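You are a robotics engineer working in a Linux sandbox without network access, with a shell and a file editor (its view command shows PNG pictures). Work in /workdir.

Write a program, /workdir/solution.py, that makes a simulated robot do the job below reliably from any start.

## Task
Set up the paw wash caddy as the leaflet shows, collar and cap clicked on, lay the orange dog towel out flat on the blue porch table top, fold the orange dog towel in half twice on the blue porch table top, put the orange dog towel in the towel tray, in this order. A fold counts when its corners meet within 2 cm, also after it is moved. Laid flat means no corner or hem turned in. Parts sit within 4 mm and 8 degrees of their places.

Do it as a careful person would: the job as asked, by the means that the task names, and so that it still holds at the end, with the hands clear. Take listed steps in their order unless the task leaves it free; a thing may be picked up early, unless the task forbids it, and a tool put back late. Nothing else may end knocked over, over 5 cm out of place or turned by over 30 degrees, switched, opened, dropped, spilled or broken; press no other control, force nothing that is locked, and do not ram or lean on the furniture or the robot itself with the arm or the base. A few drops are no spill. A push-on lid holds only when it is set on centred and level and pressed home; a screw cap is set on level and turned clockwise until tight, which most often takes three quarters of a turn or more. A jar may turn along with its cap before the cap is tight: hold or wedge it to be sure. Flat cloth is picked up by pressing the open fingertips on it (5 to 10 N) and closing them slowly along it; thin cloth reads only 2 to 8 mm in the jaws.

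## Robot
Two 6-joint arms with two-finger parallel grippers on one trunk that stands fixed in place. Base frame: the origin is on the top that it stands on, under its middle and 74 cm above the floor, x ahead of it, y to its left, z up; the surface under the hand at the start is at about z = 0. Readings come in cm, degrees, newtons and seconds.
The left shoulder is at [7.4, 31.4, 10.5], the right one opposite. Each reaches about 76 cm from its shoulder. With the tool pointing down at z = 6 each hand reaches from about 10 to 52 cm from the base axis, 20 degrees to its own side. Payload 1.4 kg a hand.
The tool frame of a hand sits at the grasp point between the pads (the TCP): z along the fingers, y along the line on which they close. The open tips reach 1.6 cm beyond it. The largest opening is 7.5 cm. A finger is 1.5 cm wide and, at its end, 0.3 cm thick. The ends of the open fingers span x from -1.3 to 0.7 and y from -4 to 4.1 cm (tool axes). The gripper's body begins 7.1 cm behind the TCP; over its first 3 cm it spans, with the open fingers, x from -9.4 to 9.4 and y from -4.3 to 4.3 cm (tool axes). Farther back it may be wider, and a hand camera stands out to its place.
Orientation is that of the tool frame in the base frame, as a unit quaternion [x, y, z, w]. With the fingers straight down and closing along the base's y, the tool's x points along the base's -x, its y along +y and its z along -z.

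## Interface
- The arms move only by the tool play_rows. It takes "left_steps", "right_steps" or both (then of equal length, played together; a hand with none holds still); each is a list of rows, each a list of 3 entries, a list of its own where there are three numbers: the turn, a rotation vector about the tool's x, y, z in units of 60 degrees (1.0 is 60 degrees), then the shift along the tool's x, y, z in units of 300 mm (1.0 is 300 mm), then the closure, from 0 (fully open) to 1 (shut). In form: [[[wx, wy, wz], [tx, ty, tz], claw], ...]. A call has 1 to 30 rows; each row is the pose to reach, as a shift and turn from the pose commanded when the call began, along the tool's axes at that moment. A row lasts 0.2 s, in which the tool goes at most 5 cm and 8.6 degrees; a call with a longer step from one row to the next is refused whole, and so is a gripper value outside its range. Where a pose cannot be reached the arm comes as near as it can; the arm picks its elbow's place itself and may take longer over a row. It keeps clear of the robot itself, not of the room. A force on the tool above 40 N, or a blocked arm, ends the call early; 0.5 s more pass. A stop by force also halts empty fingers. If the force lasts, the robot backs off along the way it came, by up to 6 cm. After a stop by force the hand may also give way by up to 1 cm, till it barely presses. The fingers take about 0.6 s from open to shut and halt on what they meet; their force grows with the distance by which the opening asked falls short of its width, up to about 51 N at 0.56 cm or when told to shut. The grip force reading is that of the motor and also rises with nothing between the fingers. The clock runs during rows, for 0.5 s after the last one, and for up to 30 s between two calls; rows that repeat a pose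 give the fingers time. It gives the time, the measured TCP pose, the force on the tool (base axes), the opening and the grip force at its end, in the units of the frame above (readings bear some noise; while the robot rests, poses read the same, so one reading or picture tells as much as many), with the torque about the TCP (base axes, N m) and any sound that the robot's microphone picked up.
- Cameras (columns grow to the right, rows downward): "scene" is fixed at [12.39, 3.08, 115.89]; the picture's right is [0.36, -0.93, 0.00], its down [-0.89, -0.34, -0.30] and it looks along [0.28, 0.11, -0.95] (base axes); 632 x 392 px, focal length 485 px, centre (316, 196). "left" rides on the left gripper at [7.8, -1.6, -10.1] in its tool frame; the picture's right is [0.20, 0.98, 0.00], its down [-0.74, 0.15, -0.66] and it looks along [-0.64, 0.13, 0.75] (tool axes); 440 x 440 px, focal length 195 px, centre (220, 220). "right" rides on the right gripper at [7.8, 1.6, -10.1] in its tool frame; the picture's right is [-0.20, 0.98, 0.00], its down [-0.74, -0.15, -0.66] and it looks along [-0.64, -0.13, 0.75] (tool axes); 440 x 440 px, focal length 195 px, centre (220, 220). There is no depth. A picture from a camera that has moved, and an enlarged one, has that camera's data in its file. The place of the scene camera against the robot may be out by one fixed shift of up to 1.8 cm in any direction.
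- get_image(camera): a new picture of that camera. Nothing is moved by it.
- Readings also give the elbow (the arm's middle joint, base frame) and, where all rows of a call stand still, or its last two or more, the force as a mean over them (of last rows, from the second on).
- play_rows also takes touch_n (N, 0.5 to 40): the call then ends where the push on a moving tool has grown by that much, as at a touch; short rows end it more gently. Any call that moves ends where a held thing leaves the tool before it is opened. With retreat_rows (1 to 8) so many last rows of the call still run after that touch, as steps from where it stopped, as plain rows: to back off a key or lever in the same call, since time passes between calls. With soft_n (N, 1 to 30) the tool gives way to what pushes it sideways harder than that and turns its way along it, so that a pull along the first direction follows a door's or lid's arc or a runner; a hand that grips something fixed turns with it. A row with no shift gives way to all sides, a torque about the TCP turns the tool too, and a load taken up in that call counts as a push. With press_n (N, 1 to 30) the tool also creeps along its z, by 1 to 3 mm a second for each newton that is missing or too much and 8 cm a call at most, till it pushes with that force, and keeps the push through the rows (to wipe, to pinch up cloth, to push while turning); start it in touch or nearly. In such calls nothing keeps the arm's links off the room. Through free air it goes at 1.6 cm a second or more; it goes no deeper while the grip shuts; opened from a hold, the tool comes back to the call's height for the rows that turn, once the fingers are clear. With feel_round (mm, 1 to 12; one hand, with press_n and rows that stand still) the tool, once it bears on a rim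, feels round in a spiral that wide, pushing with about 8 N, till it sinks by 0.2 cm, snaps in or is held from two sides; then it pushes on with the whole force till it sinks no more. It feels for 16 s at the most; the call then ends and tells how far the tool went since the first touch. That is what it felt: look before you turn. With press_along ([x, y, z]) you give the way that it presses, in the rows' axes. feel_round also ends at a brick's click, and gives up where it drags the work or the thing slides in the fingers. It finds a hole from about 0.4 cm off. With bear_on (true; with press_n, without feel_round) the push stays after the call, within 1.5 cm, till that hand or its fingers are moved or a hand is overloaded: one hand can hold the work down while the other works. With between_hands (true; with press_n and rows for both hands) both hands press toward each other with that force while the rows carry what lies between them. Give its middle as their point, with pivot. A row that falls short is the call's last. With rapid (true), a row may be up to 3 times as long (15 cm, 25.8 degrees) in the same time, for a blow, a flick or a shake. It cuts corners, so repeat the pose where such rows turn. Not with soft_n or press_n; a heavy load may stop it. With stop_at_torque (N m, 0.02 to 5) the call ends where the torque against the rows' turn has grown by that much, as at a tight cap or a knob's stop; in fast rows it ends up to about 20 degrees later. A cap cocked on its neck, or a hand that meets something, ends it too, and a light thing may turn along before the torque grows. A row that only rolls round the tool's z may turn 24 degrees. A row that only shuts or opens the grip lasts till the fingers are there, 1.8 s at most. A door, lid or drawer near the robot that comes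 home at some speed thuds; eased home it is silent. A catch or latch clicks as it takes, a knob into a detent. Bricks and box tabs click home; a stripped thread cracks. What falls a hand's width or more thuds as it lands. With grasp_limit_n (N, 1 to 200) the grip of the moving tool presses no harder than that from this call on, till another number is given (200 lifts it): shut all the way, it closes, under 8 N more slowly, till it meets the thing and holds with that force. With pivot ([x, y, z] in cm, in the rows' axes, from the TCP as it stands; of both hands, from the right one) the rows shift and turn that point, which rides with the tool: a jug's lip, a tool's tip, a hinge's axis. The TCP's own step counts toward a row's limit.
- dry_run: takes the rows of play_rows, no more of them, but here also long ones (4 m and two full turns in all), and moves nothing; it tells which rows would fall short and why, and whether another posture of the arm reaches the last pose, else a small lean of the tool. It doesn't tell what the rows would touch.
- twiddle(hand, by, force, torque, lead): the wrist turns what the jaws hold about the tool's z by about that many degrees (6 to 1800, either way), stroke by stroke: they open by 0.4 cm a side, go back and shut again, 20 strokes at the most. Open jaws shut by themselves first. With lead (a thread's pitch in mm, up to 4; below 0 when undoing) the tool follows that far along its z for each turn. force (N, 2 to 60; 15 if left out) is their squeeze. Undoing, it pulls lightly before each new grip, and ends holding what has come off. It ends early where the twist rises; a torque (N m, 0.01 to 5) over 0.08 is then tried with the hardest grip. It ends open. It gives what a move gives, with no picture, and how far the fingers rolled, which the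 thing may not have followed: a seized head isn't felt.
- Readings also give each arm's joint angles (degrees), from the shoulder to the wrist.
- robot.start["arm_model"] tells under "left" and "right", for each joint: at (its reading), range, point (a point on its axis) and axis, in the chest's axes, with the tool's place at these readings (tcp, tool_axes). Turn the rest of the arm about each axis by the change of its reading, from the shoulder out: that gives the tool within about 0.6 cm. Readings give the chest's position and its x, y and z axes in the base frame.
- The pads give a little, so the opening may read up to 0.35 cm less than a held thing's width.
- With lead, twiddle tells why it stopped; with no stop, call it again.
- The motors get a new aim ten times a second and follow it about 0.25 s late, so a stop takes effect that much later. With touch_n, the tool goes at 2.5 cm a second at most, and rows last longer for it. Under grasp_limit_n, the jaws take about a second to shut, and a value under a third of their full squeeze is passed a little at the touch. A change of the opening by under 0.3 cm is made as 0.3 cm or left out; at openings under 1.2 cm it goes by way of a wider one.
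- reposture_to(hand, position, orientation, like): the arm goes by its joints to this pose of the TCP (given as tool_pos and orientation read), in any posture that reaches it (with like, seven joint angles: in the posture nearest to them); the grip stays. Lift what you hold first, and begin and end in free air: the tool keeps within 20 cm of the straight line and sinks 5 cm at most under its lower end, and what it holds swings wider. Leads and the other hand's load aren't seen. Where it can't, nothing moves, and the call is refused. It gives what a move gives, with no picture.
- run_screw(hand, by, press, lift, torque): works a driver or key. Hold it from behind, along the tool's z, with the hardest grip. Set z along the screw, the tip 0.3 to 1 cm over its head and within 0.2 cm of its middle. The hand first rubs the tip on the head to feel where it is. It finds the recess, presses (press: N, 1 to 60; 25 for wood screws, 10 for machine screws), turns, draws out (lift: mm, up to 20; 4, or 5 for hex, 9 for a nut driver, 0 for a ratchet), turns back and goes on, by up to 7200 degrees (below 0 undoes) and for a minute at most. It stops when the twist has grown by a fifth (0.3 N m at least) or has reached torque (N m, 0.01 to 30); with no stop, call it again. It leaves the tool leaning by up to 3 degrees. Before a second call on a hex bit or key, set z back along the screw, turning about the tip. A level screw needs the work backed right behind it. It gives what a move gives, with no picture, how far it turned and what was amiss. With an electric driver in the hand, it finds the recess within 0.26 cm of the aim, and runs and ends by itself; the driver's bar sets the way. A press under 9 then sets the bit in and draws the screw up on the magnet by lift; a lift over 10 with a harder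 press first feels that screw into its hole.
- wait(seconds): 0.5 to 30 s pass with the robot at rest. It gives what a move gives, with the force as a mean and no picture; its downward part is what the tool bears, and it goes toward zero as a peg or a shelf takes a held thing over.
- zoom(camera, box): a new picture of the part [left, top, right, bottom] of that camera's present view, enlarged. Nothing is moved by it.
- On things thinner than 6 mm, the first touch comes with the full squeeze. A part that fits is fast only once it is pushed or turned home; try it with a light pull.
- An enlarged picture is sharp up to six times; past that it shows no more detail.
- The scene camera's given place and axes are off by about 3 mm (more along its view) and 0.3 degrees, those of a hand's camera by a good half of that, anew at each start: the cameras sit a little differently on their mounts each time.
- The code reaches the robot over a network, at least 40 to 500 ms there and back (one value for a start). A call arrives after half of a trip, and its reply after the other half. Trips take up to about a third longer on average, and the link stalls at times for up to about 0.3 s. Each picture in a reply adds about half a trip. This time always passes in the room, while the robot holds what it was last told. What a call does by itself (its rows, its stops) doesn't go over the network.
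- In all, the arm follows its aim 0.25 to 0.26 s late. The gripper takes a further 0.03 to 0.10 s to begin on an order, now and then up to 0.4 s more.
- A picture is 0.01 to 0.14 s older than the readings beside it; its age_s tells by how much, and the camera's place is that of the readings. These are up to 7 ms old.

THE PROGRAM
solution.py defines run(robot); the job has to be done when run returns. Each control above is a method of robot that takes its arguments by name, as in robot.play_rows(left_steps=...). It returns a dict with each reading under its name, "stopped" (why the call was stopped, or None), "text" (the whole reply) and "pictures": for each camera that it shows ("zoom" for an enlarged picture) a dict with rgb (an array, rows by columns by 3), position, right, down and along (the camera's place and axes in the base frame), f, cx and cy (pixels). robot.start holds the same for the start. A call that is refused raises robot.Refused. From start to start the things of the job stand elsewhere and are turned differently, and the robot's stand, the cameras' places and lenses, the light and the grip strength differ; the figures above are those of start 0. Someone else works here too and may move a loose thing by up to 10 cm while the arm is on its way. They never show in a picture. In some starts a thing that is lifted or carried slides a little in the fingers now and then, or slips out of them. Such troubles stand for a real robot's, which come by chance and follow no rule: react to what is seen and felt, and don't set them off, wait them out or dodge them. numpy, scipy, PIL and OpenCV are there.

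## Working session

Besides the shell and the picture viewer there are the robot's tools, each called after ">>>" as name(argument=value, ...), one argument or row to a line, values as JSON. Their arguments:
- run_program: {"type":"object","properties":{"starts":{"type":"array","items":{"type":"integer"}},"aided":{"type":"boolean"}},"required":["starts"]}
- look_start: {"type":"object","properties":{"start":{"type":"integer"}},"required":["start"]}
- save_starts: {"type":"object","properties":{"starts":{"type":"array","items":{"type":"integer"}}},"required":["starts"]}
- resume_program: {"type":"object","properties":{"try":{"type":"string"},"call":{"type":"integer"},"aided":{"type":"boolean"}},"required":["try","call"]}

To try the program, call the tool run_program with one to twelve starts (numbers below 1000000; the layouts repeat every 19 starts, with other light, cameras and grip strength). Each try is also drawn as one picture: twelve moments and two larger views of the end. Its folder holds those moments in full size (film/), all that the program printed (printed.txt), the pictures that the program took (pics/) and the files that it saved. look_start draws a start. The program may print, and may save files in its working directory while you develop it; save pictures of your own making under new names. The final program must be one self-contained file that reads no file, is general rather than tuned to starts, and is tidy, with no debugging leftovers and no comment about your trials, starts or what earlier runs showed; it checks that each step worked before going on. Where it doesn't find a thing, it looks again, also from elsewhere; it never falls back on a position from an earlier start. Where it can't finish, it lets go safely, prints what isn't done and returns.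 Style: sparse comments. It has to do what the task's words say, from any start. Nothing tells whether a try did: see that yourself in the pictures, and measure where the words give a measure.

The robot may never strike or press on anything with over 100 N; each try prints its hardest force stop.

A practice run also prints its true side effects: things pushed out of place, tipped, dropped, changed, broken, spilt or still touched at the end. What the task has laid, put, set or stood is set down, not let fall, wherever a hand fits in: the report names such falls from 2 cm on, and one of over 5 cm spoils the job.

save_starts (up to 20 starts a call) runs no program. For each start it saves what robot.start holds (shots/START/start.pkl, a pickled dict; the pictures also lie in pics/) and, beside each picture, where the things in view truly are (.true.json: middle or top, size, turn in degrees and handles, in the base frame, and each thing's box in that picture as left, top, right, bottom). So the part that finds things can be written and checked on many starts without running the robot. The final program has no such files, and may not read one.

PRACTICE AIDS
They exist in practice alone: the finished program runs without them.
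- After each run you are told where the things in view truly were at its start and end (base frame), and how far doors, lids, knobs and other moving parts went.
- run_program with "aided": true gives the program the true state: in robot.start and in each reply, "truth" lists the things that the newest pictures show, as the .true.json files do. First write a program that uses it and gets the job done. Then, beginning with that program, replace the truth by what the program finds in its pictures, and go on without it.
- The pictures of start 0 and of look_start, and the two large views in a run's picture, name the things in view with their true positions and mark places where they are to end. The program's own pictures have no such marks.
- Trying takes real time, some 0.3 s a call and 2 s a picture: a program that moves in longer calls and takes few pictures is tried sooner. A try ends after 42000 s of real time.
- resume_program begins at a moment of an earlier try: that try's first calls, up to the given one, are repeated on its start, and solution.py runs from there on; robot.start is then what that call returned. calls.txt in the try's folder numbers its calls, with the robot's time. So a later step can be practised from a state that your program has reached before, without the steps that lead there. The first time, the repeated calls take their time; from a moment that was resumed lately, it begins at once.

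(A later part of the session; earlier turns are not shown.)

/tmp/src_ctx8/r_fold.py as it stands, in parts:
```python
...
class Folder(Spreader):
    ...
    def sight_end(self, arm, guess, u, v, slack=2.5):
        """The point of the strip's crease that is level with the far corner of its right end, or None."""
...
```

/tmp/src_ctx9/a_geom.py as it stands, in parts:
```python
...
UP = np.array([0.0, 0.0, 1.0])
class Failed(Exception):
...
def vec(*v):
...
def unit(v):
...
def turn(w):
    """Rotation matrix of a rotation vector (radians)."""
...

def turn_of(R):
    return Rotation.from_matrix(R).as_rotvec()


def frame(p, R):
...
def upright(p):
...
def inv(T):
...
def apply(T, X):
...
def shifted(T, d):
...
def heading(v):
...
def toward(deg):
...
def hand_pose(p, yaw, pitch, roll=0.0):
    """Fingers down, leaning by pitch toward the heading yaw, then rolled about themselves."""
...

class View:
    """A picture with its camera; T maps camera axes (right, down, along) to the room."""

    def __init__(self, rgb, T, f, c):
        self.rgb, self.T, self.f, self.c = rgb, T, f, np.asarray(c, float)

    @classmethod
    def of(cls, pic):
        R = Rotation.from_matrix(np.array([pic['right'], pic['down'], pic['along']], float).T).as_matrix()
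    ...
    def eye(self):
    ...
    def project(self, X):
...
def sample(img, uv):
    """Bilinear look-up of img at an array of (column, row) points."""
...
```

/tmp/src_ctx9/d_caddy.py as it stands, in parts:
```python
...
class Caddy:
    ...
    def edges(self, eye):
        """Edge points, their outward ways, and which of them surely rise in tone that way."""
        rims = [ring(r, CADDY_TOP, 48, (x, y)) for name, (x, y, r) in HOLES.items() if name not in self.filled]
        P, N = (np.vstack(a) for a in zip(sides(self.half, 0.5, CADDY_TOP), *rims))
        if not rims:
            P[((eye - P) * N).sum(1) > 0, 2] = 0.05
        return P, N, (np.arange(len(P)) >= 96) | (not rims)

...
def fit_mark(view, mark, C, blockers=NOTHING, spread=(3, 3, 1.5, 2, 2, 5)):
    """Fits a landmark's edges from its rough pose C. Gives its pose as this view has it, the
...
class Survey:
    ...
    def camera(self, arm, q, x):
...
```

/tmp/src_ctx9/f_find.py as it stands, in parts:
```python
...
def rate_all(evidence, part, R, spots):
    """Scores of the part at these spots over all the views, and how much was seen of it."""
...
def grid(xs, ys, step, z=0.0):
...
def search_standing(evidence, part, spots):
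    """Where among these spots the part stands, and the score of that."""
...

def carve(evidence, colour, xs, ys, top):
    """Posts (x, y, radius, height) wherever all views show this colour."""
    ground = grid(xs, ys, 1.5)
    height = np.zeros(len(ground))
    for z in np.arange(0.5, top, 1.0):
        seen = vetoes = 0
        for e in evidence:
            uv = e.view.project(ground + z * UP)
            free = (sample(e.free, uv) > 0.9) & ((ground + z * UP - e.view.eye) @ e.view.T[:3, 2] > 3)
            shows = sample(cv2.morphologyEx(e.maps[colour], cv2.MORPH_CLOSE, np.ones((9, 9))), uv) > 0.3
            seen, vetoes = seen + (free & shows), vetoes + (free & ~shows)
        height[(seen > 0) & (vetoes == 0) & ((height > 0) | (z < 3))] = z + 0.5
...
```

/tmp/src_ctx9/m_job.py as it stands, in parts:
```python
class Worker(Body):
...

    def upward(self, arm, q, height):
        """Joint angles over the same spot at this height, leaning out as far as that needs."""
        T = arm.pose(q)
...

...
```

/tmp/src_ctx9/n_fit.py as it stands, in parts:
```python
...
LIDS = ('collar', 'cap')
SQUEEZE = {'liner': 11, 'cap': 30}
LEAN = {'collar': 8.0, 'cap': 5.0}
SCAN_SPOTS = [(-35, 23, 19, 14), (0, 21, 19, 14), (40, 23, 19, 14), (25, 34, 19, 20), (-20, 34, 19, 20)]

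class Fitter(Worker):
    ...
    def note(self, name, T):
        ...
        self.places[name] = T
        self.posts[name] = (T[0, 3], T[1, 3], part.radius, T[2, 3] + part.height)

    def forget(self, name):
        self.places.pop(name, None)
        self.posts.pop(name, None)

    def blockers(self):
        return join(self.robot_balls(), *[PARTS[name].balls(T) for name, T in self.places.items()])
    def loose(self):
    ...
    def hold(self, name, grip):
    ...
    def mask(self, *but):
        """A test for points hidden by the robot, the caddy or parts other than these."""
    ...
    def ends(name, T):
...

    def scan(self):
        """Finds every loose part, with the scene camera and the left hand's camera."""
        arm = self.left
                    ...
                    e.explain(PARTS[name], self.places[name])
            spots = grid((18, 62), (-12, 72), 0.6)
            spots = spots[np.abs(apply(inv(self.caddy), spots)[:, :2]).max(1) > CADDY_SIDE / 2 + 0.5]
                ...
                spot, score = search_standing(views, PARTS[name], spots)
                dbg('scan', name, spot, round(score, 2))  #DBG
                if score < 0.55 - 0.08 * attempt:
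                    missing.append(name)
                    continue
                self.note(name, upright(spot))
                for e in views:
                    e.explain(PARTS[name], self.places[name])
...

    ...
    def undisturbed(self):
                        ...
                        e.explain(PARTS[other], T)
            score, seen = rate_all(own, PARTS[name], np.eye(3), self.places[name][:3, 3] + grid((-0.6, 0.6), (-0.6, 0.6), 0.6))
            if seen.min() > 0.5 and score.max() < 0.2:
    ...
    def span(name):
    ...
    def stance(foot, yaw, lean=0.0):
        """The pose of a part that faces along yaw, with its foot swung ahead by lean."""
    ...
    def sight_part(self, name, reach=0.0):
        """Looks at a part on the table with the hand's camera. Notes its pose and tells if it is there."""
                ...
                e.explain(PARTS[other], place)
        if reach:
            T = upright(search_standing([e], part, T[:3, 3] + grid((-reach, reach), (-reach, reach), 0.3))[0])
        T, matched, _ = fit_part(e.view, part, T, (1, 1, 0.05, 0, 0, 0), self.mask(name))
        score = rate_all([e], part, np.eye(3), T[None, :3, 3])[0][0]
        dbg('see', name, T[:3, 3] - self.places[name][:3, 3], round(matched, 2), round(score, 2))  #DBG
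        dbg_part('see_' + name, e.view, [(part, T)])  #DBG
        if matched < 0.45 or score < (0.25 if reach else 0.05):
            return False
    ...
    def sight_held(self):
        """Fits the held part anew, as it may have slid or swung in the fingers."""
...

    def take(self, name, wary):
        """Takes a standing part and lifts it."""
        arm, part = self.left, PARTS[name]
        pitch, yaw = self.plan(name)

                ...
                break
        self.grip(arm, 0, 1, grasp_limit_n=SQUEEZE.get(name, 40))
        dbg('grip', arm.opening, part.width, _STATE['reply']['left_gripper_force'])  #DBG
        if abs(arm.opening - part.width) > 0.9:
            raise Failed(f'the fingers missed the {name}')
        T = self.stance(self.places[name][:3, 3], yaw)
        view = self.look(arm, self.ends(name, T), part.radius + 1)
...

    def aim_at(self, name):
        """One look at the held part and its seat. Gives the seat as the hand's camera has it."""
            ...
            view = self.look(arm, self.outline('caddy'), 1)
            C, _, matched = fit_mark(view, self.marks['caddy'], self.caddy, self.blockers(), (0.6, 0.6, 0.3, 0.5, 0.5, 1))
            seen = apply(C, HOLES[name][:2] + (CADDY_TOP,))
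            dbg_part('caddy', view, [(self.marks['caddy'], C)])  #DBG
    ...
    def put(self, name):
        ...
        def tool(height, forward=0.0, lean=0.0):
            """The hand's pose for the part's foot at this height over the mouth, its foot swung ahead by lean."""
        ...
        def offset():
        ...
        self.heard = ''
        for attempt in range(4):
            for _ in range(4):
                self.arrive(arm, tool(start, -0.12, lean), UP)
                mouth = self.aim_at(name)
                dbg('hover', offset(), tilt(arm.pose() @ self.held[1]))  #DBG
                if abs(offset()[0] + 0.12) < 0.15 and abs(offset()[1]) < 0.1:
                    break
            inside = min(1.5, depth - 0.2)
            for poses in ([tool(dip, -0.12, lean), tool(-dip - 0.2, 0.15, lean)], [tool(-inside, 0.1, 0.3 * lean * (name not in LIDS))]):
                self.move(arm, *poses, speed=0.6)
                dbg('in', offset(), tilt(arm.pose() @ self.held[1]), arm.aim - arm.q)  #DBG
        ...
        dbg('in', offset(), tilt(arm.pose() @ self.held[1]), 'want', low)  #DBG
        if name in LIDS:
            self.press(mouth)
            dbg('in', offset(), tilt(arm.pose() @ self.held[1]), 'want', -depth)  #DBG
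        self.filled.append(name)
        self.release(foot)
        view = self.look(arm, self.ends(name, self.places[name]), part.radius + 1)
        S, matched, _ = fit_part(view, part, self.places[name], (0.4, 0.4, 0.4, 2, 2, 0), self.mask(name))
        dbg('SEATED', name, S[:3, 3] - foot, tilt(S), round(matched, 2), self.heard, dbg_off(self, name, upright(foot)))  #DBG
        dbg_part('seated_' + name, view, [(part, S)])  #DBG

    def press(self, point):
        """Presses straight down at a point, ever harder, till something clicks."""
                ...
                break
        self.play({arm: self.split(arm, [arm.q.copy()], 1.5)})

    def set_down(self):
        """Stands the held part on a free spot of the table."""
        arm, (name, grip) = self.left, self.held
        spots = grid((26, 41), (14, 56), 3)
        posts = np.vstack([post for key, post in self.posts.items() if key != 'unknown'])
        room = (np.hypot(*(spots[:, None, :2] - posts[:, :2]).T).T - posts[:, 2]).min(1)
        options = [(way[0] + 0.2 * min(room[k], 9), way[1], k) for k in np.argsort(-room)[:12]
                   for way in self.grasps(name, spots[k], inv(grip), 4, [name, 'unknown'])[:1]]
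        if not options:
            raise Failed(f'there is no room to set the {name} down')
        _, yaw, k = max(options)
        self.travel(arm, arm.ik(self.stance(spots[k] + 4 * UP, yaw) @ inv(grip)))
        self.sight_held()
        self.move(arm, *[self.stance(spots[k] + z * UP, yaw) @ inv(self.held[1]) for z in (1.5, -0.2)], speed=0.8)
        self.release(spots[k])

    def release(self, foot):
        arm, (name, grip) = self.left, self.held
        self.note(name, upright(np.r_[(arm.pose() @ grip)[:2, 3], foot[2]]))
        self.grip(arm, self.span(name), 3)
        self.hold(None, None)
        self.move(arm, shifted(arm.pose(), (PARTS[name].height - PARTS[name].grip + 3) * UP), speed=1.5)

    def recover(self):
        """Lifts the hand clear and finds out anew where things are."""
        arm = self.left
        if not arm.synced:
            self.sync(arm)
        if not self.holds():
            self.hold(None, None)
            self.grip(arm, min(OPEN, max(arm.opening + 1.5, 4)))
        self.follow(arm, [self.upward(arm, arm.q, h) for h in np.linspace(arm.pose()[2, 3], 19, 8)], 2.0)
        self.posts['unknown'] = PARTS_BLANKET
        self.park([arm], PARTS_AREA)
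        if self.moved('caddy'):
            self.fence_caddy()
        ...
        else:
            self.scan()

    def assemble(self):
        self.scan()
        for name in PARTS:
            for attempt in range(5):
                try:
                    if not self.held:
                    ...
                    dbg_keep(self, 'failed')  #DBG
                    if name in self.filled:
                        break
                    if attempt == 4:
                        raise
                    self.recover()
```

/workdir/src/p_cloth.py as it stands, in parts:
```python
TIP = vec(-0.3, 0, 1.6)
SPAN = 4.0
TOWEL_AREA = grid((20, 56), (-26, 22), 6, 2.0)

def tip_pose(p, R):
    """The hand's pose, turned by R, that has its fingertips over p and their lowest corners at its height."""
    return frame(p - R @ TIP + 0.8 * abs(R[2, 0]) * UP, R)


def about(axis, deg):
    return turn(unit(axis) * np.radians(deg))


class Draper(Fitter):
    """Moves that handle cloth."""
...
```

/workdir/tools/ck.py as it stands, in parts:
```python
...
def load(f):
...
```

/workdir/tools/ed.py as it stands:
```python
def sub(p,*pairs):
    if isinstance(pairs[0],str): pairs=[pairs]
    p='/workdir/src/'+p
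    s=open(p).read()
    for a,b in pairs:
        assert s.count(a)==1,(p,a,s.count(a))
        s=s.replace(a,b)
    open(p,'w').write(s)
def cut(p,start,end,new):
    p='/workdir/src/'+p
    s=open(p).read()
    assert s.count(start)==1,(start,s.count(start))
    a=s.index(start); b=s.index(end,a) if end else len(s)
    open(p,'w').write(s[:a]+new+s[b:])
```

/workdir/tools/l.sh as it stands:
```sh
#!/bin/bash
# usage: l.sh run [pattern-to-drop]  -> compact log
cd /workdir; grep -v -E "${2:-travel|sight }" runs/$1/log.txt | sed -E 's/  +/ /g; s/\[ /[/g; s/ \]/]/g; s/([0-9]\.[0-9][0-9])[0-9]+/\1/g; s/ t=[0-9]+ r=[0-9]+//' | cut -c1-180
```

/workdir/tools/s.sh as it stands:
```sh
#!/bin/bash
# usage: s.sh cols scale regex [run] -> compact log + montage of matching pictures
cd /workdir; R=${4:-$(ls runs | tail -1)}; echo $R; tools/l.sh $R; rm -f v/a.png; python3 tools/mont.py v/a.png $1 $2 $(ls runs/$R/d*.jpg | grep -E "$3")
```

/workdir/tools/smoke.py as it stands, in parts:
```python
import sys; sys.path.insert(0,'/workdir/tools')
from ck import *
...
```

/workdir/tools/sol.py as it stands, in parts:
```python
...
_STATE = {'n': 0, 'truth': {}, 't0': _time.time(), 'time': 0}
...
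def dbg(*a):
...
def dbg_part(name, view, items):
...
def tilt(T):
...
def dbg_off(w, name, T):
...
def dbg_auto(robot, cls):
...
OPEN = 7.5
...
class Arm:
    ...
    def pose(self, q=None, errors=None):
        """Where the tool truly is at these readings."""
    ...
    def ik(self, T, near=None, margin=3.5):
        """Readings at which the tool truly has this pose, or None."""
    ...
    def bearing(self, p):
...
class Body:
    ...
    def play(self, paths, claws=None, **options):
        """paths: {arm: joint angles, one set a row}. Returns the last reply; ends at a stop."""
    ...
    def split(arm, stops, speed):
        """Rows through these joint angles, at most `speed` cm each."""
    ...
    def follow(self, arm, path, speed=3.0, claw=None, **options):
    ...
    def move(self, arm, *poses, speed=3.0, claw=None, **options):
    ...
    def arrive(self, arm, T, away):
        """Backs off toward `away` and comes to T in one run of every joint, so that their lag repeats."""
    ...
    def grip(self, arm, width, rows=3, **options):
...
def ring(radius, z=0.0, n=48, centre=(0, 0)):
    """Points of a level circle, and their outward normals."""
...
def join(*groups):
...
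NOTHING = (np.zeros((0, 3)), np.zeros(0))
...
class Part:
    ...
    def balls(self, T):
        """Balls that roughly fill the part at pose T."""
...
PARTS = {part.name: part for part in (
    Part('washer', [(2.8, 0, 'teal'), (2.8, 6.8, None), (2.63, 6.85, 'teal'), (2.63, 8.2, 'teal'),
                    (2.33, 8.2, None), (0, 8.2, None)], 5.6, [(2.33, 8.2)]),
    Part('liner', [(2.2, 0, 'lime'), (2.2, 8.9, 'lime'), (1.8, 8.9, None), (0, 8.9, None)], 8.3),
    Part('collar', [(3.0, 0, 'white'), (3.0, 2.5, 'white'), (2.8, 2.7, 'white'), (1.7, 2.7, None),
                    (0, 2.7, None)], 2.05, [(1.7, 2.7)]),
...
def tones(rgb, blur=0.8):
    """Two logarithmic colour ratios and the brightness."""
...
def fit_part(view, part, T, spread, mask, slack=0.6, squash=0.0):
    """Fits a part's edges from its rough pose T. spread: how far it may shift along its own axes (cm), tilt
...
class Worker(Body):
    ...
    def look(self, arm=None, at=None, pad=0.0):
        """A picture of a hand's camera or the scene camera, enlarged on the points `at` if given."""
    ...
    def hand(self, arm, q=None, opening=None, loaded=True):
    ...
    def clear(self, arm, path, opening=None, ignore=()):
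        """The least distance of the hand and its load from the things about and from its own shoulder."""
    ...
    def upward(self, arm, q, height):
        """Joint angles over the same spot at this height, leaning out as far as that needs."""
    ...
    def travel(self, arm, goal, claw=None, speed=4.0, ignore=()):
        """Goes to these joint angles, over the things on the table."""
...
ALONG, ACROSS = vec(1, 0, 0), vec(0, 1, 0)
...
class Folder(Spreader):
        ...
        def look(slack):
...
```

```bash
cd /workdir && cat > /tmp/e3.py <<'E'
import sys; sys.path.insert(0,'/workdir/tools')
from ed import *
sub('d_caddy.py',
('''        if not rims:
            P[((eye - P) * N).sum(1) > 0, 2] = 0.05
        return P, N, (np.arange(len(P)) >= 96) | (not rims)''',
'''        facing = ((eye - P) * N).sum(1) > 0
        if not rims:
            P[facing, 2] = 0.05
        return P, N, (np.arange(len(P)) >= 96) | (not rims) | (~facing & bool(self.filled))'''))
sub('f_find.py',
('''def carve(''','''def lying(middle, yaw, part):
    """The pose of a part on its side, its top toward the heading yaw."""
    R = turn([0, 0, np.radians(yaw)]) @ turn([0, np.pi / 2, 0])
    return frame(middle * [1, 1, 0] + part.radius * UP - part.height / 2 * R[:, 2], R)


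def search_lying(evidence, part, spots, yaws=range(0, 360, 15)):
    """The pose in which the part lies with its middle near one of these spots, and the score of that."""
    votes = 0
    for e in evidence:
        own = cv2.dilate(np.max([e.maps[c] for c in set(part.skin[3])], 0), np.ones((3, 3)))
        uv = e.view.project(spots + part.radius * UP)
        votes = votes + sample(e.free, uv) * (sample(own, uv) - 0.3)
    spots = spots[np.argsort(-votes)[:150]]
    for step in (0, 1):
        poses = [lying(np.zeros(3), yaw, part) for yaw in yaws]
        score = np.array([rate_all(evidence, part, T[:3, :3], spots + T[:3, 3])[0] for T in poses])
        k, n = np.unravel_index(score.argmax(), score.shape)
        spot, yaw = spots[n], yaws[k]
        spots, yaws = spot + grid((-0.8, 0.8), (-0.8, 0.8), 0.2), yaw + np.arange(-12, 13, 3)
    return lying(spot, yaw, part), score.max()


def carve('''))
sub('n_fit.py',
('''LEAN = {'collar': 8.0, 'cap': 5.0}
''','''# Parts go in aslant, from a little behind their seats, so that their lowest edge finds the way.
LEAN = {'collar': 8.0, 'cap': 5.0}
BEHIND = {'collar': 0.3, 'cap': 0.5}
'''),
('''        self.posts[name] = (T[0, 3], T[1, 3], part.radius, T[2, 3] + part.height)
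''','''        self.posts[name] = (T[0, 3], T[1, 3], part.radius, T[2, 3] + part.height)
        if self.lies(name):
            self.posts[name] = [(*c[:2], part.radius, 2 * part.radius) for c in part.balls(T)[0]]

    def lies(self, name):
        return self.places[name][2, 2] < 0.5
'''),
('''    def scan(self):
        """Finds every loose part, with the scene camera and the left hand's camera."""''',
'''    def scan(self, upset=False):
        """Finds every loose part, with the scene camera and the left hand's camera. After an upset some may lie."""'''),
('spots = grid((18, 62), (-12, 72), 0.6)','spots = grid((14, 62), (-12, 72), 0.6)'),
('''                dbg('scan', name, spot, round(score, 2))  #DBG
                if score < 0.55 - 0.08 * attempt:
                    missing.append(name)
                    continue
                self.note(name, upright(spot))
''','''                T = upright(spot)
                dbg('scan', name, spot, round(score, 2))  #DBG
                if upset or attempt:
                    fallen, rival = search_lying(views, PARTS[name], spots)
                    dbg('scan lying', name, fallen[:3, 3], heading(fallen[:3, 2]), round(rival, 2))  #DBG
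                    if rival > score + 0.05 and name not in LIDS:
                        T, score = fallen, rival
                if score < 0.55 - 0.08 * attempt:
                    missing.append(name)
                    continue
                self.note(name, T)
'''),
('''            score, seen = rate_all(own, PARTS[name], np.eye(3), self.places[name][:3, 3] + grid((-0.6, 0.6), (-0.6, 0.6), 0.6))''',
'''            T = self.places[name]
            score, seen = rate_all(own, PARTS[name], T[:3, :3], T[:3, 3] + grid((-0.6, 0.6), (-0.6, 0.6), 0.6))'''),
('''        if reach:
            T = upright(search_standing([e], part, T[:3, 3] + grid((-reach, reach), (-reach, reach), 0.3))[0])
        T, matched, _ = fit_part(e.view, part, T, (1, 1, 0.05, 0, 0, 0), self.mask(name))
        score = rate_all([e], part, np.eye(3), T[None, :3, 3])[0][0]''',
'''        near = self.ends(name, T).mean(0) * [1, 1, 0] + grid((-reach, reach), (-reach, reach), 0.3)
        if reach and self.lies(name):
            T = search_lying([e], part, near, heading(T[:3, 2]) + vec(-15, 0, 15))[0]
        elif reach:
            T = upright(search_standing([e], part, near)[0])
        spread = (0.05, 1, 1, 8, 0, 0) if self.lies(name) else (1, 1, 0.05, 0, 0, 0)
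        T, matched, _ = fit_part(e.view, part, T, spread, self.mask(name))
        score = rate_all([e], part, T[:3, :3], T[None, :3, 3])[0][0]'''),
('if matched < 0.45 or score < (0.25 if reach else 0.05):','if matched < (0.3 if score > 0.55 else 0.45) or score < (0.25 if reach else 0.05):'),
('''    def take(self, name, wary):
        """Takes a standing part and lifts it."""
        arm, part = self.left, PARTS[name]
''','''    def sight_end(self, name):
        """Looks at one end of a lying part; of the cups, only that tells which end is the open one."""
        arm, part, T = self.left, PARTS[name], self.places[name]
        options = []
        for end, swing, height in itertools.product((0, 1), (0, 30, -30, 55, -55), (10, 15, 20)):
            centre, out = self.ends(name, T)[end], (2 * end - 1) * T[:3, 2]
            q = arm.ik(hand_pose(centre + height * UP + 0.6 * (height - 13) * out, heading(-out) + swing, 25), margin=5)
            if q is not None and self.clear(arm, [q], OPEN) > 1.5:
                options.append((unit(arm.camera(q)[:3, 3] - centre) @ out - 0.01 * height, end, q))
        if not options:
            raise Failed(f'the {name} lies out of sight')
        _, end, q = max(options, key=lambda o: o[0])
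        self.travel(arm, q, 0)
        if not self.sight_part(name, 1.5):
            raise Failed(f'the {name} was moved')
        T = self.places[name]
        view = self.look(arm, self.ends(name, T)[end], part.radius + 1)
        rim, within = (sample(tones(view.rgb)[..., 2], view.project(apply(T, ring(k * part.radius, end * part.height)[0])))
                       for k in (0.89, 0.5))
        dbg('end', end, np.median(rim - within), np.std(within), np.std(rim)); dbg_part('end', view, [(part, T)])  #DBG
        if name in ('washer', 'liner') and (np.median(rim - within) > 0.15) != end:
            self.note(name, lying(self.ends(name, T).mean(0), heading(-T[:3, 2]), part))

    def pick_up(self, name):
        """Takes a lying part, if possible with the hand leaning so that it can stand the part up."""
        arm, part = self.left, PARTS[name]
        level = min(part.grip, part.height - 1.6)

        def grasp(back, pitch, above):
            T = self.places[name]
            tip = apply(T, level * UP) * [1, 1, 0] + (max(0.4, part.radius - 1.3) + above) * UP
            return tip_pose(tip, hand_pose(tip, heading(T[:3, 2]) + back, pitch)[:3, :3])

        self.sight_end(name)
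        options = []
        for way in [(0, -30), (0, -34), (0, -26)] + list(itertools.product((0, 180), (0, 10, -10, 20))):
            path = [arm.ik(grasp(*way, above), margin=5) for above in (0, part.radius + 4)]
            if all(q is not None for q in path):
                room = self.clear(arm, path, self.span(name), [name])
                options.append((min(room, 0.8) + (way[1] < -20) - 0.01 * len(options), way))
        if not options or max(options)[0] < -0.5:
            raise Failed(f'the {name} lies out of reach')
        way = max(options)[1]
        dbg('lying plan', name, max(options))  #DBG
        self.travel(arm, arm.ik(grasp(*way, part.radius + 4), margin=2), 1 - self.span(name) / OPEN)
        if not self.sight_part(name, 1.0):
            raise Failed(f'the {name} was moved')
        self.move(arm, grasp(*way, part.radius + 3), grasp(*way, 1), speed=1.5)
        self.arrive(arm, grasp(*way, 0), UP)
        self.close_on(name, self.places[name], (0.06, 0.5, 0.5, 4, 0.7))

    def close_on(self, name, T, spread):
        """Grips a part whose pose is about T, and lifts it."""
        arm, part = self.left, PARTS[name]
        self.grip(arm, 0, 1, grasp_limit_n=SQUEEZE.get(name, 40))
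        dbg('grip', arm.opening, part.width, _STATE['reply']['left_gripper_force'])  #DBG
        if abs(arm.opening - part.width) > 0.9:
            raise Failed(f'the fingers missed the {name}')
        view = self.look(arm, self.ends(name, T), part.radius + 1)
        T, matched, self.squash = fit_part(view, part, T, spread + (4 if name in SQUEEZE else 1,), self.mask(name))
        dbg('gripped', T[:3, 3] - self.places[name][:3, 3], tilt(T), round(matched, 2), round(self.squash, 1), dbg_off(self, name, T))  #DBG
        dbg_part('gripped_' + name, view, [(part, T)])  #DBG
        self.hold(name, inv(arm.pose()) @ T)
        self.forget(name)
        self.move(arm, shifted(arm.pose(), 3 * UP), speed=1.5)
        self.sight_held()

    def take(self, name, wary):
        """Takes a part; one that lies is stood up first."""
        arm, part = self.left, PARTS[name]
        for attempt in range(3):
            if self.lies(name):
                self.pick_up(name)
                self.set_down()
        if self.lies(name):
            raise Failed(f'the {name} could not be stood up')
'''),
)
cut('n_fit.py',"""        self.grip(arm, 0, 1, grasp_limit_n=SQUEEZE.get(name, 40))
        dbg('grip', arm.opening, part.width, _STATE['reply']['left_gripper_force'])  #DBG
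        if abs(arm.opening - part.width) > 0.9:
            raise Failed(f'the fingers missed the {name}')
        T = self.stance(""",'    def aim_at(','''        self.close_on(name, self.stance(self.places[name][:3, 3], yaw), (0.5, 0.5, 0.06, 0.7, 0.7))

''')
sub('n_fit.py',
('''            C, _, matched = fit_mark(view, self.marks['caddy'], self.caddy, self.blockers(), (0.6, 0.6, 0.3, 0.5, 0.5, 1))
''','''            fits = [fit_mark(view, self.marks['caddy'], shifted(self.caddy, d), self.blockers(), (0.6, 0.6, 0.3, 0.5, 0.5, 1))
                    for d in [0] + [0.6 * toward(a) for a in (0, 90, 180, 270)]]
            C, _, matched = fits[np.argmax([f[2] for f in fits] + vec(0.08, 0, 0, 0, 0))]
'''),
('''        for attempt in range(4):
            for _ in range(4):
                self.arrive(arm, tool(start, -0.12, lean), UP)
                mouth = self.aim_at(name)
                dbg('hover', offset(), tilt(arm.pose() @ self.held[1]))  #DBG
                if abs(offset()[0] + 0.12) < 0.15 and abs(offset()[1]) < 0.1:
                    break
            inside = min(1.5, depth - 0.2)
            for poses in ([tool(dip, -0.12, lean), tool(-dip - 0.2, 0.15, lean)], [tool(-inside, 0.1, 0.3 * lean * (name not in LIDS))]):
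''','''        for attempt, aside in enumerate((0, 0, 0.12, -0.12)):
            behind, beyond = -BEHIND.get(name, 0.15) - 0.12 * attempt, 0.15 * (attempt + (name != 'cap'))
            for _ in range(4):
                self.arrive(arm, tool(start, behind, lean), UP)
                mouth = self.aim_at(name) + aside * np.cross(UP, ahead)
                dbg('hover', offset(), tilt(arm.pose() @ self.held[1]))  #DBG
                if abs(offset()[0] - behind) < 0.15 and abs(offset()[1]) < 0.1:
                    break
            inside = min(1.5, depth - 0.2)
            for poses in ([tool(dip, behind, lean), tool(-dip - 0.2, beyond, lean)],
                          [tool(-inside, 0.7 * beyond, 0.3 * lean * (name not in LIDS))]):
'''),
('''        if name in LIDS:
            self.press(mouth)
''','''        if offset()[2] > low + 1.3:
            raise Failed(f'the {name} does not go all the way in')
        if name in LIDS:
            self.press(mouth)
'''),
('''        self.release(foot)
        view = self.look(arm, self.ends(name, self.places[name]), part.radius + 1)
        S, matched, _ = fit_part(view, part, self.places[name], (0.4, 0.4, 0.4, 2, 2, 0), self.mask(name))
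        dbg('SEATED', name, S[:3, 3] - foot, tilt(S), round(matched, 2), self.heard, dbg_off(self, name, upright(foot)))  #DBG
        dbg_part('seated_' + name, view, [(part, S)])  #DBG
''','''        self.release(upright(foot))
        for attempt in range(3):
            view = self.look(arm, self.ends(name, self.places[name]), part.radius + 1)
            S, matched, _ = fit_part(view, part, self.places[name], (0.4, 0.4, 0.4, 2, 2, 0), self.mask(name))
            dbg('SEATED', name, S[:3, 3] - foot, tilt(S), round(matched, 2), self.heard, dbg_off(self, name, upright(foot)))  #DBG
            dbg_part('seated_' + name, view, [(part, S)])  #DBG
            if matched > 0.25:
                return
            self.follow(arm, [self.upward(arm, arm.q, arm.pose()[2, 3] + 2)])
        self.filled.remove(name)
        raise Failed(f'the {name} is not seen in its place')
'''),
('''        self.play({arm: self.split(arm, [arm.q.copy()], 1.5)})
''','''        self.play({arm: self.split(arm, [arm.q.copy()], 1.5)})
        if 'snap' not in self.heard and 'click' not in self.heard:
            raise Failed(f'the {self.held[0]} did not click on')
'''),
('            self.scan()\n\n    def assemble','            self.scan(True)\n\n    def assemble'),
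)
cut('n_fit.py','    def set_down(','    def recover(','''    def set_down(self):
        """Stands the held part on a free spot of the table; if the hand can't, it lays it across its reach."""
        arm, (name, grip) = self.left, self.held
        part, spots = PARTS[name], grid((26, 41), (14, 56), 3)
        posts = np.vstack([post for key, post in self.posts.items() if key != 'unknown'])
        room = (np.hypot(*(spots[:, None, :2] - posts[:, :2]).T).T - posts[:, 2]).min(1)
        options = []
        for k, swing in itertools.product(np.argsort(-room)[:12], range(-100, 101, 20)):
            yaw = arm.bearing(spots[k]) + swing
            for bonus, T in ((5, self.stance(spots[k], yaw)), (-0.1 * abs(abs(swing) - 85), lying(spots[k], yaw, part))):
                path = [arm.ik(shifted(T, z * UP) @ inv(grip), margin=5) for z in (0, 6)]
                if all(q is not None for q in path) and self.hand(arm, path[0], loaded=False)[0][:, 2].min() > 1.9 * (bonus > 0):
                    options.append((bonus + min(3, self.clear(arm, path, self.span(name), ['unknown'])) * 3 + 0.2 * min(room[k], 9)
                                    - 0.005 * abs(swing), T))
        if not options:
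            raise Failed(f'there is no room to set the {name} down')
        T = max(options, key=lambda o: o[0])[1]
        dbg('set down', T[:3, 3], T[:3, 2], max(o[0] for o in options))  #DBG
        self.travel(arm, arm.ik(shifted(T, 4 * UP) @ inv(grip)))
        for z in (1.5, -0.1):
            self.sight_held()
            self.move(arm, shifted(T, z * UP) @ inv(self.held[1]), speed=0.8)
        self.sight_held(); dbg('down', (arm.pose() @ self.held[1])[:3, 2:].T)  #DBG
        self.release(T)

    def release(self, T):
        """Lets go of the held part, whose pose is about T, and lifts the hand off it."""
        arm, (name, grip) = self.left, self.held
        part = PARTS[name]
        self.note(name, frame(np.r_[(arm.pose() @ grip)[:2, 3], T[2, 3]], T[:3, :3]))
        self.grip(arm, self.span(name), 3)
        self.hold(None, None)
        self.move(arm, shifted(arm.pose(), (3 + (part.radius if self.lies(name) else part.height - part.grip)) * UP), speed=1.5)

''')
# tip_pose is needed earlier
sub('p_cloth.py',('''TIP = vec(-0.3, 0, 1.6)
''',''),('''def tip_pose(p, R):
    """The hand's pose, turned by R, that has its fingertips over p and their lowest corners at its height."""
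    return frame(p - R @ TIP + 0.8 * abs(R[2, 0]) * UP, R)


def about(axis, deg):
    return turn(unit(axis) * np.radians(deg))


''',''))
sub('a_geom.py',('''class View:''','''def tip_pose(p, R):
    """The hand's pose, turned by R, that has its fingertips over p and their lowest corners at its height."""
    return frame(p - R @ vec(-0.3, 0, 1.6) + 0.8 * abs(R[2, 0]) * UP, R)


class View:'''),('''def turn_of(R):''','''def about(axis, deg):
    return turn(unit(axis) * np.radians(deg))


def turn_of(R):'''))
sub('n_fit.py',('''                    if name in self.filled:
                        break
                    if attempt == 4:
                        raise
                    self.recover()''','''                    print(f'Fitting the {name} goes on after this:', why)
                    if name in self.filled:
                        break
                    if attempt == 6:
                        raise
                    self.recover()'''),('for attempt in range(5):\n                try:','for attempt in range(7):\n                try:'))
E
python3 /tmp/e3.py && grep -n "TIP" src/*.py; cat > /tmp/exp.py <<'E'
def run(robot):
    w=dbg_auto(robot,Folder)
    w.recover()
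    name=w.loose()[0]
    w.take(name,False); w.put(name)
E
python3 tools/build.py lib; python3 tools/build.py /tmp/exp.py
```

```text
2651 lines
2658 lines
```

```bash
cd /workdir && cat > /tmp/e4.py <<'E'
import sys; sys.path.insert(0,'/workdir/tools')
from ed import *
sub('n_fit.py',('self.hand(arm, path[0], loaded=False)[0][:, 2].min() > 1.9 * (bonus > 0):','self.ground_room(arm, path[0]) > 0:'))
sub('m_job.py',('''    def upward(self''','''    def ground_room(self, arm, q):
        centres, radii = self.hand(arm, q, loaded=False)
        return (centres[:, 2] - radii).min()

    def upward(self'''))
E
python3 /tmp/e4.py && python3 tools/build.py /tmp/exp.py
```

```text
2662 lines
```

>>> resume_program(
  try="043_start41",
  call=59,
  aided=true,
)

```text
start 41: the program crashed; ended at 189 s after 75 calls; force stops 0; side effects: none; picture: runs/059_start41/film.png
truly, at the start (base frame, cm): paw washer middle [35.2, 34.6, 4.1], turned 52.0 degrees; paw soap middle [30.8, 25.4, 5.0], turned -177.0 degrees; paw balm stick middle [34.9, 18.6, 3.8], turned -42.0 degrees; mud brush middle [26.9, 38.0, 3.5], turned 85.0 degrees; bristle liner middle [37.3, 10.0, 4.5], turned -123.0 degrees; splash collar middle [43.3, 43.8, 1.4], turned 8.0 degrees; balm cap middle [27.6, 30.7, 1.1], turned -114.0 degrees; orange dog towel middle [45.0, -1.4, 2.2], its own corners [[47.9, -4.6, 0.3], [57.4, 1.2, 0.3], [49.7, -1.9, 4.3], [31.8, -15.3, 1.2]], 28% lying open; blue porch table top top [57.5, 0.0, 0.0], turned -180.0 degrees; tray top [40.0, -35.0, 0.4], turned -90.0 degrees; towel tray middle [40.0, -35.0, 1.5], turned -90.0 degrees; paw wash caddy middle [50.0, 29.5, 1.5], turned -90.0 degrees; leaflet middle [74.1, 29.0, 13.3], turned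 -87.0 degrees
truly, at the end (base frame, cm): paw washer middle [26.1, 54.9, 2.8], turned -118.0 degrees; paw soap middle [30.8, 25.4, 5.0], turned -177.0 degrees; paw balm stick middle [34.9, 18.6, 3.8], turned -42.0 degrees; mud brush middle [26.9, 38.0, 3.5], turned 85.0 degrees; bristle liner middle [37.3, 10.0, 4.5], turned -123.0 degrees; splash collar middle [44.4, 47.1, 1.4], turned 11.0 degrees; balm cap middle [27.6, 30.7, 1.1], turned -114.0 degrees; orange dog towel middle [45.0, -1.4, 2.2], its own corners [[47.9, -4.6, 0.3], [57.4, 1.2, 0.3], [49.7, -1.9, 4.3], [31.8, -15.3, 1.2]], 28% lying open; blue porch table top top [57.5, 0.0, 0.0], turned -180.0 degrees; tray top [40.0, -35.0, 0.4], turned -90.0 degrees; towel tray middle [40.0, -35.0, 1.5], turned -90.0 degrees; paw wash caddy middle [50.0, 29.5, 1.5], turned -90.0 degrees
Traceback (most recent call last):
  File "solution.py", line 2661, in run
    w.take(name,False); w.put(name)
    ~~~~~~^^^^^^^^^^^^
  File "solution.py", line 1811, in take
    raise Failed(f'the {name} could not be stood up')
<run_path>.Failed: the washer could not be stood up
```

```bash
cd /workdir && tools/s.sh 5 0.6 'see_|end|gripped|held' | cut -c1-150 | head -70; cat runs/$(ls runs | tail -1)/printed.txt | tail
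```

```text
059_start41
[59] resumed 043_start41/ck_failed_59.pkl 0.0
[64] moved? caddy 1.0
[77] scan washer [37.02 42.22 0.] 0.76
[77] scan lying washer [34.35 40.74 2.8] 26.99 0.97
[77] scan liner [37.13 10.74 0.] 0.89
[77] scan lying liner [34.07 12.62 2.2] -32.99 0.58
[77] scan collar [44.36 48.27 0.] 0.88
[77] scan lying collar [43.45 47.55 3.] 141.0 0.61
[77] scan soap [30.78 26.38 0.] 0.71
[77] scan lying soap [26.85 22.68 1.9] 48.00 0.43
[77] scan brush [26.69 39.1 0.] 0.84
[77] scan lying brush [24.74 36.37 1.6] 54.0 0.62
[77] scan balm [34.77 19.42 0.] 0.81
[77] scan lying balm [28.31 32.59 1.3] -131.99 0.36
[77] scan cap [27.63 31.84 0.] 0.92
[77] scan lying cap [26.62 32.3 1.3] -41.99 0.95
[79] see washer [0.08 0.2 -0.04] 0.65 0.87
[80] end 0 0.00 0.06 0.24
[80] lying plan washer (0.8, (0, 0))
[82] see washer [-0.26 -0.06 -0.01] 0.77 0.87
[85] grip 5.52 5.6 35.5
[86] gripped [0. -0.04 0.03] [64.35 25.64] 0.68 0.2 [-0.14 0.14 -0.04]
[88] held washer [-0.01 0. 0.02] [0.29 -0.01] [0.74 0.75 0.74] true [-0.1 0.12 0.03]
[88] set down [22.37 57.9 2.8] [0.89 -0.46 0.] 9.9
[90] held washer [0.27 0.01 0.03] [-1.01 -0.01] [0.61 0.72 0.72] true [-0.28 0.13 0.07]
[92] held washer [-0.01 0.01 -0.01] [0.09 -0.05] [0.75 0.74 0.76] true [-0.21 0.2 0.02]
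[94] held washer [0.01 0.01 -0.01] [-0.1 -0.06] [0.73 0.76 0.76] true [-0.16 0.2 0.02]
[94] down [[0.89 -0.46 0.]
 [22.23 57.7 2.81]]
[98] see washer [0.62 1.08 -0.08] 0.74 0.87
[99] end 0 0.07 0.02 0.32
[99] lying plan washer (0.8, (0, 0))
[101] see washer [-0.13 0.05 0.06] 0.68 0.87
[104] grip 5.5 5.6 31.9
[105] gripped [-0.08 -0.09 0.01] [62.79 -27.21] 0.72 0.6 [-0.23 0.17 -0.03]
[107] held washer [-0.02 -0.01 0.02] [0.37 0.07] [0.71 0.73 0.72] true [-0.2 0.32 0.02]
[107] set down [22.37 57.9 2.8] [0.89 -0.46 0.] 9.9
[109] held washer [-0.01 -0.01 0.01] [0.17 0.07] [0.72 0.73 0.72] true [-0.05 0.24 0.13]
[111] held washer [-0. 0.01 -0.01] [0.09 -0.05] [0.71 0.73 0.72] true [-0.17 0.05 0.02]
[113] held washer [-0. 0.01 -0.01] [-0. -0.09] [0.71 0.7 0.7] true [-0.23 0.12 0.01]
[113] down [[0.88 -0.47 -0.01]
 [22.07 57.72 2.83]]
[117] see washer [0.14 0.17 -0.06] 0.76 0.87
[118] end 0 0.04 0.02 0.32
[118] lying plan washer (0.8, (0, 0))
[120] see washer [-0.12 -0. 0.05] 0.68 0.87
[123] grip 5.5 5.6 35.8
[124] gripped [-0.14 -0.06 -0.] [61.89 -28.11] 0.73 0.5 [-0.27 0.2 -0.03]
[126] held washer [-0.04 -0.02 0.03] [0.53 0.12] [0.72 0.76 0.76] true [-0.23 0.34 0.04]
[126] set down [22.37 57.9 2.8] [0.89 -0.46 0.] 9.9
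[128] held washer [-0.02 -0.01 0.01] [0.26 0.05] [0.72 0.73 0.73] true [-0.25 0.28 0.11]
[130] held washer [-0.01 0.01 -0.01] [0.18 -0.06] [0.73 0.73 0.73] true [-0.32 0.22 -0.01]
[132] held washer [-0.01 0.01 -0.] [0.09 -0.09] [0.73 0.71 0.73] true [-0.24 0.24 0.02]
[132] down [[0.88 -0.47 -0.01]
 [22.16 57.75 2.85]]
  File "<frozen runpy>", line 203, in _run_module_as_main
  File "<frozen runpy>", line 88, in _run_code
  File "solution.py", line 2661, in run
    w.take(name,False); w.put(name)
    ~~~~~~^^^^^^^^^^^^
  File "solution.py", line 1811, in take
    raise Failed(f'the {name} could not be stood up')
<run_path>.Failed: the washer could not be stood up
```

```bash
cd /workdir && python3 tools/build.py lib && cat > /tmp/t10.py <<'E'
import sys; sys.path.insert(0,'/workdir/tools')
from ck import *
w=load('/workdir/runs/043_start41/ck_failed_80.pkl')[0]
arm=w.left; w.posts={}; w.load[arm]=NOTHING
def ok(T,op=5.6):
    q=arm.ik(T,margin=5)
    if q is None: return '.'
    return '#' if w.clear(arm,[q],op)>0.5 else 'b'
for z in (1.5,4.5,8.3):
  for p in (-34,-30,-26):
    print(z,'%4d'%p,'  '.join(''.join(ok(tip_pose(arm.base+r*ALONG+z*UP,hand_pose(UP,s,p)[:3,:3])) for s in range(-120,121,15)) for r in (13,19,25,31,37,43,49)))
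T=tip_pose(vec(27.3,55.3,1.5),hand_pose(UP,-27,-30)[:3,:3]); print(arm.ik(T),arm.ik(shifted(T,6.8*UP)))
E
python3 /tmp/t10.py
```

```text
2655 lines
1.5  -34 bbb###########bbb  #################  #####......######  ####........#####  ###..........####  ###...........###  ##.............##
1.5  -30 bbb###########bbb  #################  ######....#######  #####.......#####  ####.........####  ###...........###  ##.............##
1.5  -26 bbbb#########bbbb  #################  #################  #####......######  ####.........####  ###...........###  ##.............##
4.5  -34 bbb#####.#####bbb  #####......######  ####........#####  ####.........####  ###...........###  ##............###  ##.............##
4.5  -30 bbb###########bbb  ######....#######  #####.......#####  ####.........####  ###...........###  ###...........###  ##.............##
4.5  -26 bbbb#########bbbb  #################  ######.....######  ####........#####  ###..........####  ###...........###  ##.............##
8.3  -34 bb............bbb  ###..........####  ###...........###  ###...........###  ##............###  ##.............##  #..............##
8.3  -30 bbb...........bbb  ####.........####  ###..........####  ###...........###  ###...........###  ##.............##  #..............##
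8.3  -26 bbb..........#bbb  ####........#####  ####.........####  ###..........####  ###...........###  ##.............##  #...............#
[-29.32  34.46  91.29  73.14 114.51 -53.02] None
```

```bash
cd /workdir && cat > /tmp/e4.py <<'E'
import sys; sys.path.insert(0,'/workdir/tools')
from ed import *
sub('n_fit.py',
('''            path = [arm.ik(grasp(*way, above), margin=5) for above in (0, part.radius + 4)]
''','''            path = [arm.ik(grasp(*way, above), margin=5) for above in (0, 3)]
'''),
('''        self.travel(arm, arm.ik(grasp(*way, part.radius + 4), margin=2), 1 - self.span(name) / OPEN)
''','''        self.travel(arm, self.upward(arm, arm.ik(grasp(*way, 3), margin=2), 2 * part.radius + 4.5), 1 - self.span(name) / OPEN)
'''),
('self.move(arm, grasp(*way, part.radius + 3), grasp(*way, 1), speed=1.5)','self.move(arm, grasp(*way, 3), grasp(*way, 1), speed=1.5)'),
('range(-100, 101, 20)):\n            yaw = arm.bearing(spots','range(-105, 106, 15)):\n            yaw = arm.bearing(spots'),
('abs(abs(swing) - 85)','abs(abs(swing) - 95)'),
)
E
python3 /tmp/e4.py && python3 tools/build.py /tmp/exp.py
```

```text
2662 lines
```

>>> resume_program(
  try="043_start41",
  call=59,
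  aided=true,
)

```text
start 41: the program crashed; ended at 198 s after 73 calls; force stops 0; side effects: none; picture: runs/060_start41/film.png
truly, at the start (base frame, cm): paw washer middle [35.2, 34.6, 4.1], turned 52.0 degrees; paw soap middle [30.8, 25.4, 5.0], turned -177.0 degrees; paw balm stick middle [34.9, 18.6, 3.8], turned -42.0 degrees; mud brush middle [26.9, 38.0, 3.5], turned 85.0 degrees; bristle liner middle [37.3, 10.0, 4.5], turned -123.0 degrees; splash collar middle [43.3, 43.8, 1.4], turned 8.0 degrees; balm cap middle [27.6, 30.7, 1.1], turned -114.0 degrees; orange dog towel middle [45.0, -1.4, 2.2], its own corners [[47.9, -4.6, 0.3], [57.4, 1.2, 0.3], [49.7, -1.9, 4.3], [31.8, -15.3, 1.2]], 28% lying open; blue porch table top top [57.5, 0.0, 0.0], turned -180.0 degrees; tray top [40.0, -35.0, 0.4], turned -90.0 degrees; towel tray middle [40.0, -35.0, 1.5], turned -90.0 degrees; paw wash caddy middle [50.0, 29.5, 1.5], turned -90.0 degrees; leaflet middle [74.1, 29.0, 13.3], turned -87.0 degrees
truly, at the end (base frame, cm): paw washer middle [25.9, 54.8, 4.1], turned -5.0 degrees; paw soap middle [30.8, 25.4, 5.0], turned -177.0 degrees; paw balm stick middle [34.9, 18.6, 3.8], turned -42.0 degrees; mud brush middle [26.9, 38.0, 3.5], turned 85.0 degrees; bristle liner middle [37.3, 10.0, 4.5], turned -123.0 degrees; splash collar middle [44.4, 47.1, 1.4], turned 11.0 degrees; balm cap middle [27.6, 30.7, 1.1], turned -114.0 degrees; orange dog towel middle [45.0, -1.4, 2.2], its own corners [[47.9, -4.6, 0.3], [57.4, 1.2, 0.3], [49.7, -1.9, 4.3], [31.8, -15.3, 1.2]], 28% lying open; blue porch table top top [57.5, 0.0, 0.0], turned -180.0 degrees; tray top [40.0, -35.0, 0.4], turned -90.0 degrees; towel tray middle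 [40.0, -35.0, 1.5], turned -90.0 degrees; paw wash caddy middle [50.0, 29.5, 1.5], turned -90.0 degrees
Traceback (most recent call last):
  File "solution.py", line 2661, in run
    w.take(name,False); w.put(name)
                        ~~~~~^^^^^^
  File "solution.py", line 1861, in put
    raise Failed(f'the place for the {name} is out of reach')
<run_path>.Failed: the place for the washer is out of reach
```

>>> resume_program(
  try="043_start49",
  call=103,
  aided=true,
)

```text
start 49: the program crashed; ended at 182 s after 21 calls; force stops 0; side effects: none; picture: runs/061_start49/film.png
truly, at the start (base frame, cm): paw washer middle [41.4, 15.8, 4.1], turned -104.0 degrees; paw soap middle [28.0, 37.0, 5.0], turned -48.0 degrees; paw balm stick middle [30.8, 8.4, 3.8], turned -162.0 degrees; mud brush middle [30.3, 44.5, 3.5], turned 147.0 degrees; bristle liner middle [24.3, 27.3, 4.5], turned -81.0 degrees; splash collar middle [50.2, 50.4, 1.4], turned -28.0 degrees; balm cap middle [26.8, 19.2, 1.1], turned 136.0 degrees; orange dog towel middle [48.2, -3.1, 2.2], its own corners [[52.0, -6.0, 0.3], [58.7, 4.5, 0.3], [52.3, -2.2, 3.8], [43.6, -17.4, 0.3]], 27% lying open; blue porch table top top [57.5, 0.0, 0.0], turned -180.0 degrees; tray top [40.0, -35.0, 0.4], turned -90.0 degrees; towel tray middle [40.0, -35.0, 1.5], turned -90.0 degrees; paw wash caddy middle [50.0, 29.5, 1.5], turned -90.0 degrees
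truly, at the end (base frame, cm): paw washer middle [53.2, 33.0, 4.6], turned -75.0 degrees; paw balm stick middle [30.8, 8.4, 3.8], turned -162.0 degrees; mud brush middle [30.3, 44.5, 3.5], turned 147.0 degrees; bristle liner middle [22.1, 32.2, 2.2], turned 84.0 degrees; splash collar middle [50.2, 50.4, 1.4], turned -28.0 degrees; balm cap middle [26.8, 19.2, 1.1], turned 136.0 degrees; orange dog towel middle [48.2, -3.1, 2.2], its own corners [[52.0, -6.0, 0.3], [58.7, 4.5, 0.3], [52.3, -2.2, 3.8], [43.6, -17.4, 0.3]], 27% lying open; blue porch table top top [57.5, 0.0, 0.0], turned -180.0 degrees; tray top [40.0, -35.0, 0.4], turned -90.0 degrees; towel tray middle [40.0, -35.0, 1.5], turned -90.0 degrees; paw wash caddy middle [50.1, 29.5, 1.5], turned -90.0 degrees
Traceback (most recent call last):
  File "solution.py", line 2661, in run
    w.take(name,False); w.put(name)
    ~~~~~~^^^^^^^^^^^^
  File "solution.py", line 1808, in take
    self.pick_up(name)
    ~~~~~~~~~~~~^^^^^^
  File "solution.py", line 1777, in pick_up
    raise Failed(f'the {name} lies out of reach')
<run_path>.Failed: the liner lies out of reach
```

```bash
cd /workdir && for r in $(ls runs | tail -2); do tools/l.sh $r 'travel|sight |scan .*(collar|soap|brush|balm|cap)|held' | cut -c1-130 | head -50; done;  python3 tools/mont.py v/a.png 6 0.5 $(ls runs/060*/d*.jpg runs/061*/d*.jpg | grep -E "end|gripped|seated")
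```

```text
[59] resumed 043_start41/ck_failed_59.pkl 0.0
[64] moved? caddy 0.99
[77] scan washer [37.01 42.23 0.] 0.77
[77] scan lying washer [34.35 40.74 2.8] 26.99 0.97
[77] scan liner [37.12 10.67 0.] 0.88
[77] scan lying liner [34.07 12.62 2.2] -32.99 0.6
[79] see washer [0.02 0.19 -0.03] 0.66 0.87
[80] end 0 0.01 0.04 0.43
[80] lying plan washer (0.8, (0, 0))
[82] see washer [-0.26 -0.06 -0.] 0.73 0.87
[85] grip 5.52 5.6 36.0
[86] gripped [0.01 -0.02 0.03] [64.92 25.08] 0.69 0.3 [-0.18 0.21 -0.03]
[88] set down [22.75 58.5 2.8] [0.79 -0.61 0.] 9.85
[94] down [[0.79 -0.61 -0.01]
 [22.65 58.35 2.81]]
[98] see washer [0.14 -0.18 -0.08] 0.78 0.87
[99] end 0 0.06 0.02 0.33
[99] lying plan washer (1.8, (0, -30))
[101] see washer [-0.21 -0.04 0.01] 0.84 0.66
[104] grip 5.52 5.6 32.3
[105] gripped [-0.1 0.04 0.03] [52.08 -37.92] 0.84 0.2 [-0.32 0.16 -0.04]
[107] set down [26. 56. 0.] [0. 0. 1.] 15.8
[113] down [[-0. -0. 1.]
 [26.15 56.23 0.18]]
[115] plan washer [2.44 28. 52.46]
[117] see washer [0.17 0.12 0.02] 0.92 0.86
[120] see washer [-0.13 -0.07 -0.08] 0.76 0.83
[120] at grasp [0.14 -0.01 0.2] 0.72
[121] grip 5.52 5.6 35.4
[122] gripped [0.12 -0. -0.03] [-0.52 -0.13] 0.73 -0.7 [-0.14 0.38 -0.09]
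[124] set down [26. 56. 0.] [0. 0. 1.] 15.8
[130] down [[0.01 0.01 1.]
 [25.76 55.85 -0.13]]
[103] resumed 043_start49/ck_failed_103.pkl 0.0
[108] moved? caddy 0.96
[121] scan liner [18.23 31.72 0.] 0.68
[121] scan lying liner [25.8 31.9 2.2] 171.0 0.94
[123] see liner [-0.43 -0.02 0.02] 0.75 0.86
[124] end 1 1.06 0.52 0.32
```

```bash
cd /workdir && tools/l.sh 060_start41 'sight |scan' | tail -22 | cut -c1-150; python3 tools/mont.py v/a.png 6 0.5 $(ls runs/060*/d*.jpg runs/061*/d*.jpg | grep -E "end|gripped|seated|d012.*held")
```

```text
[107] set down [26. 56. 0.] [0. 0. 1.] 15.8
[107] travel left [25.66 55.64 10.25] height None room 2.2 2.0
[109] held washer [0.08 -0. 0.] [-0.55 -0.03] [0.85 0.85 0.43] true [-0.33 0.24 0.03]
[111] held washer [-0.02 0. 0.01] [0.46 -0.02] [0.84 0.85 0.45] true [-0.25 0.15 0.03]
[113] held washer [0.02 0. 0.] [0.07 -0.01] [0.86 0.86 0.37] true [-0.17 0.24 0.18]
[113] down [[-0. -0. 1.]
 [26.15 56.23 0.18]]
[115] plan washer [2.44 28. 52.46]
[115] travel left [26. 56.04 10.6] height None room 1.3 1.1
[117] see washer [0.17 0.12 0.02] 0.92 0.86
[120] see washer [-0.13 -0.07 -0.08] 0.76 0.83
[120] at grasp [0.14 -0.01 0.2] 0.72
[121] grip 5.52 5.6 35.4
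[122] gripped [0.12 -0. -0.03] [-0.52 -0.13] 0.73 -0.7 [-0.14 0.38 -0.09]
[124] held washer [0.1 -0.07 -2.56] [-0.29 0.38] [0.43 0.56 0.8] true [-0.04 0.37 -0.17]
[124] set down [26. 56. 0.] [0. 0. 1.] 15.8
[124] travel left [25.74 55.73 12.] height None room 4.6 2.0
[126] held washer [0.06 -0.01 0.01] [-0.47 0.15] [0.8 0.81 0.79] true [0.29 0.6 -0.09]
[128] held washer [-0.04 -0.01 -0.] [0.36 0.08] [0.81 0.81 0.81] true [0.01 0.35 -0.23]
[130] held washer [-0.01 -0. -0.] [-0.01 0.06] [0.81 0.79 0.8] true [-0.03 0.3 -0.23]
[130] down [[0.01 0.01 1.]
 [25.76 55.85 -0.13]]
```

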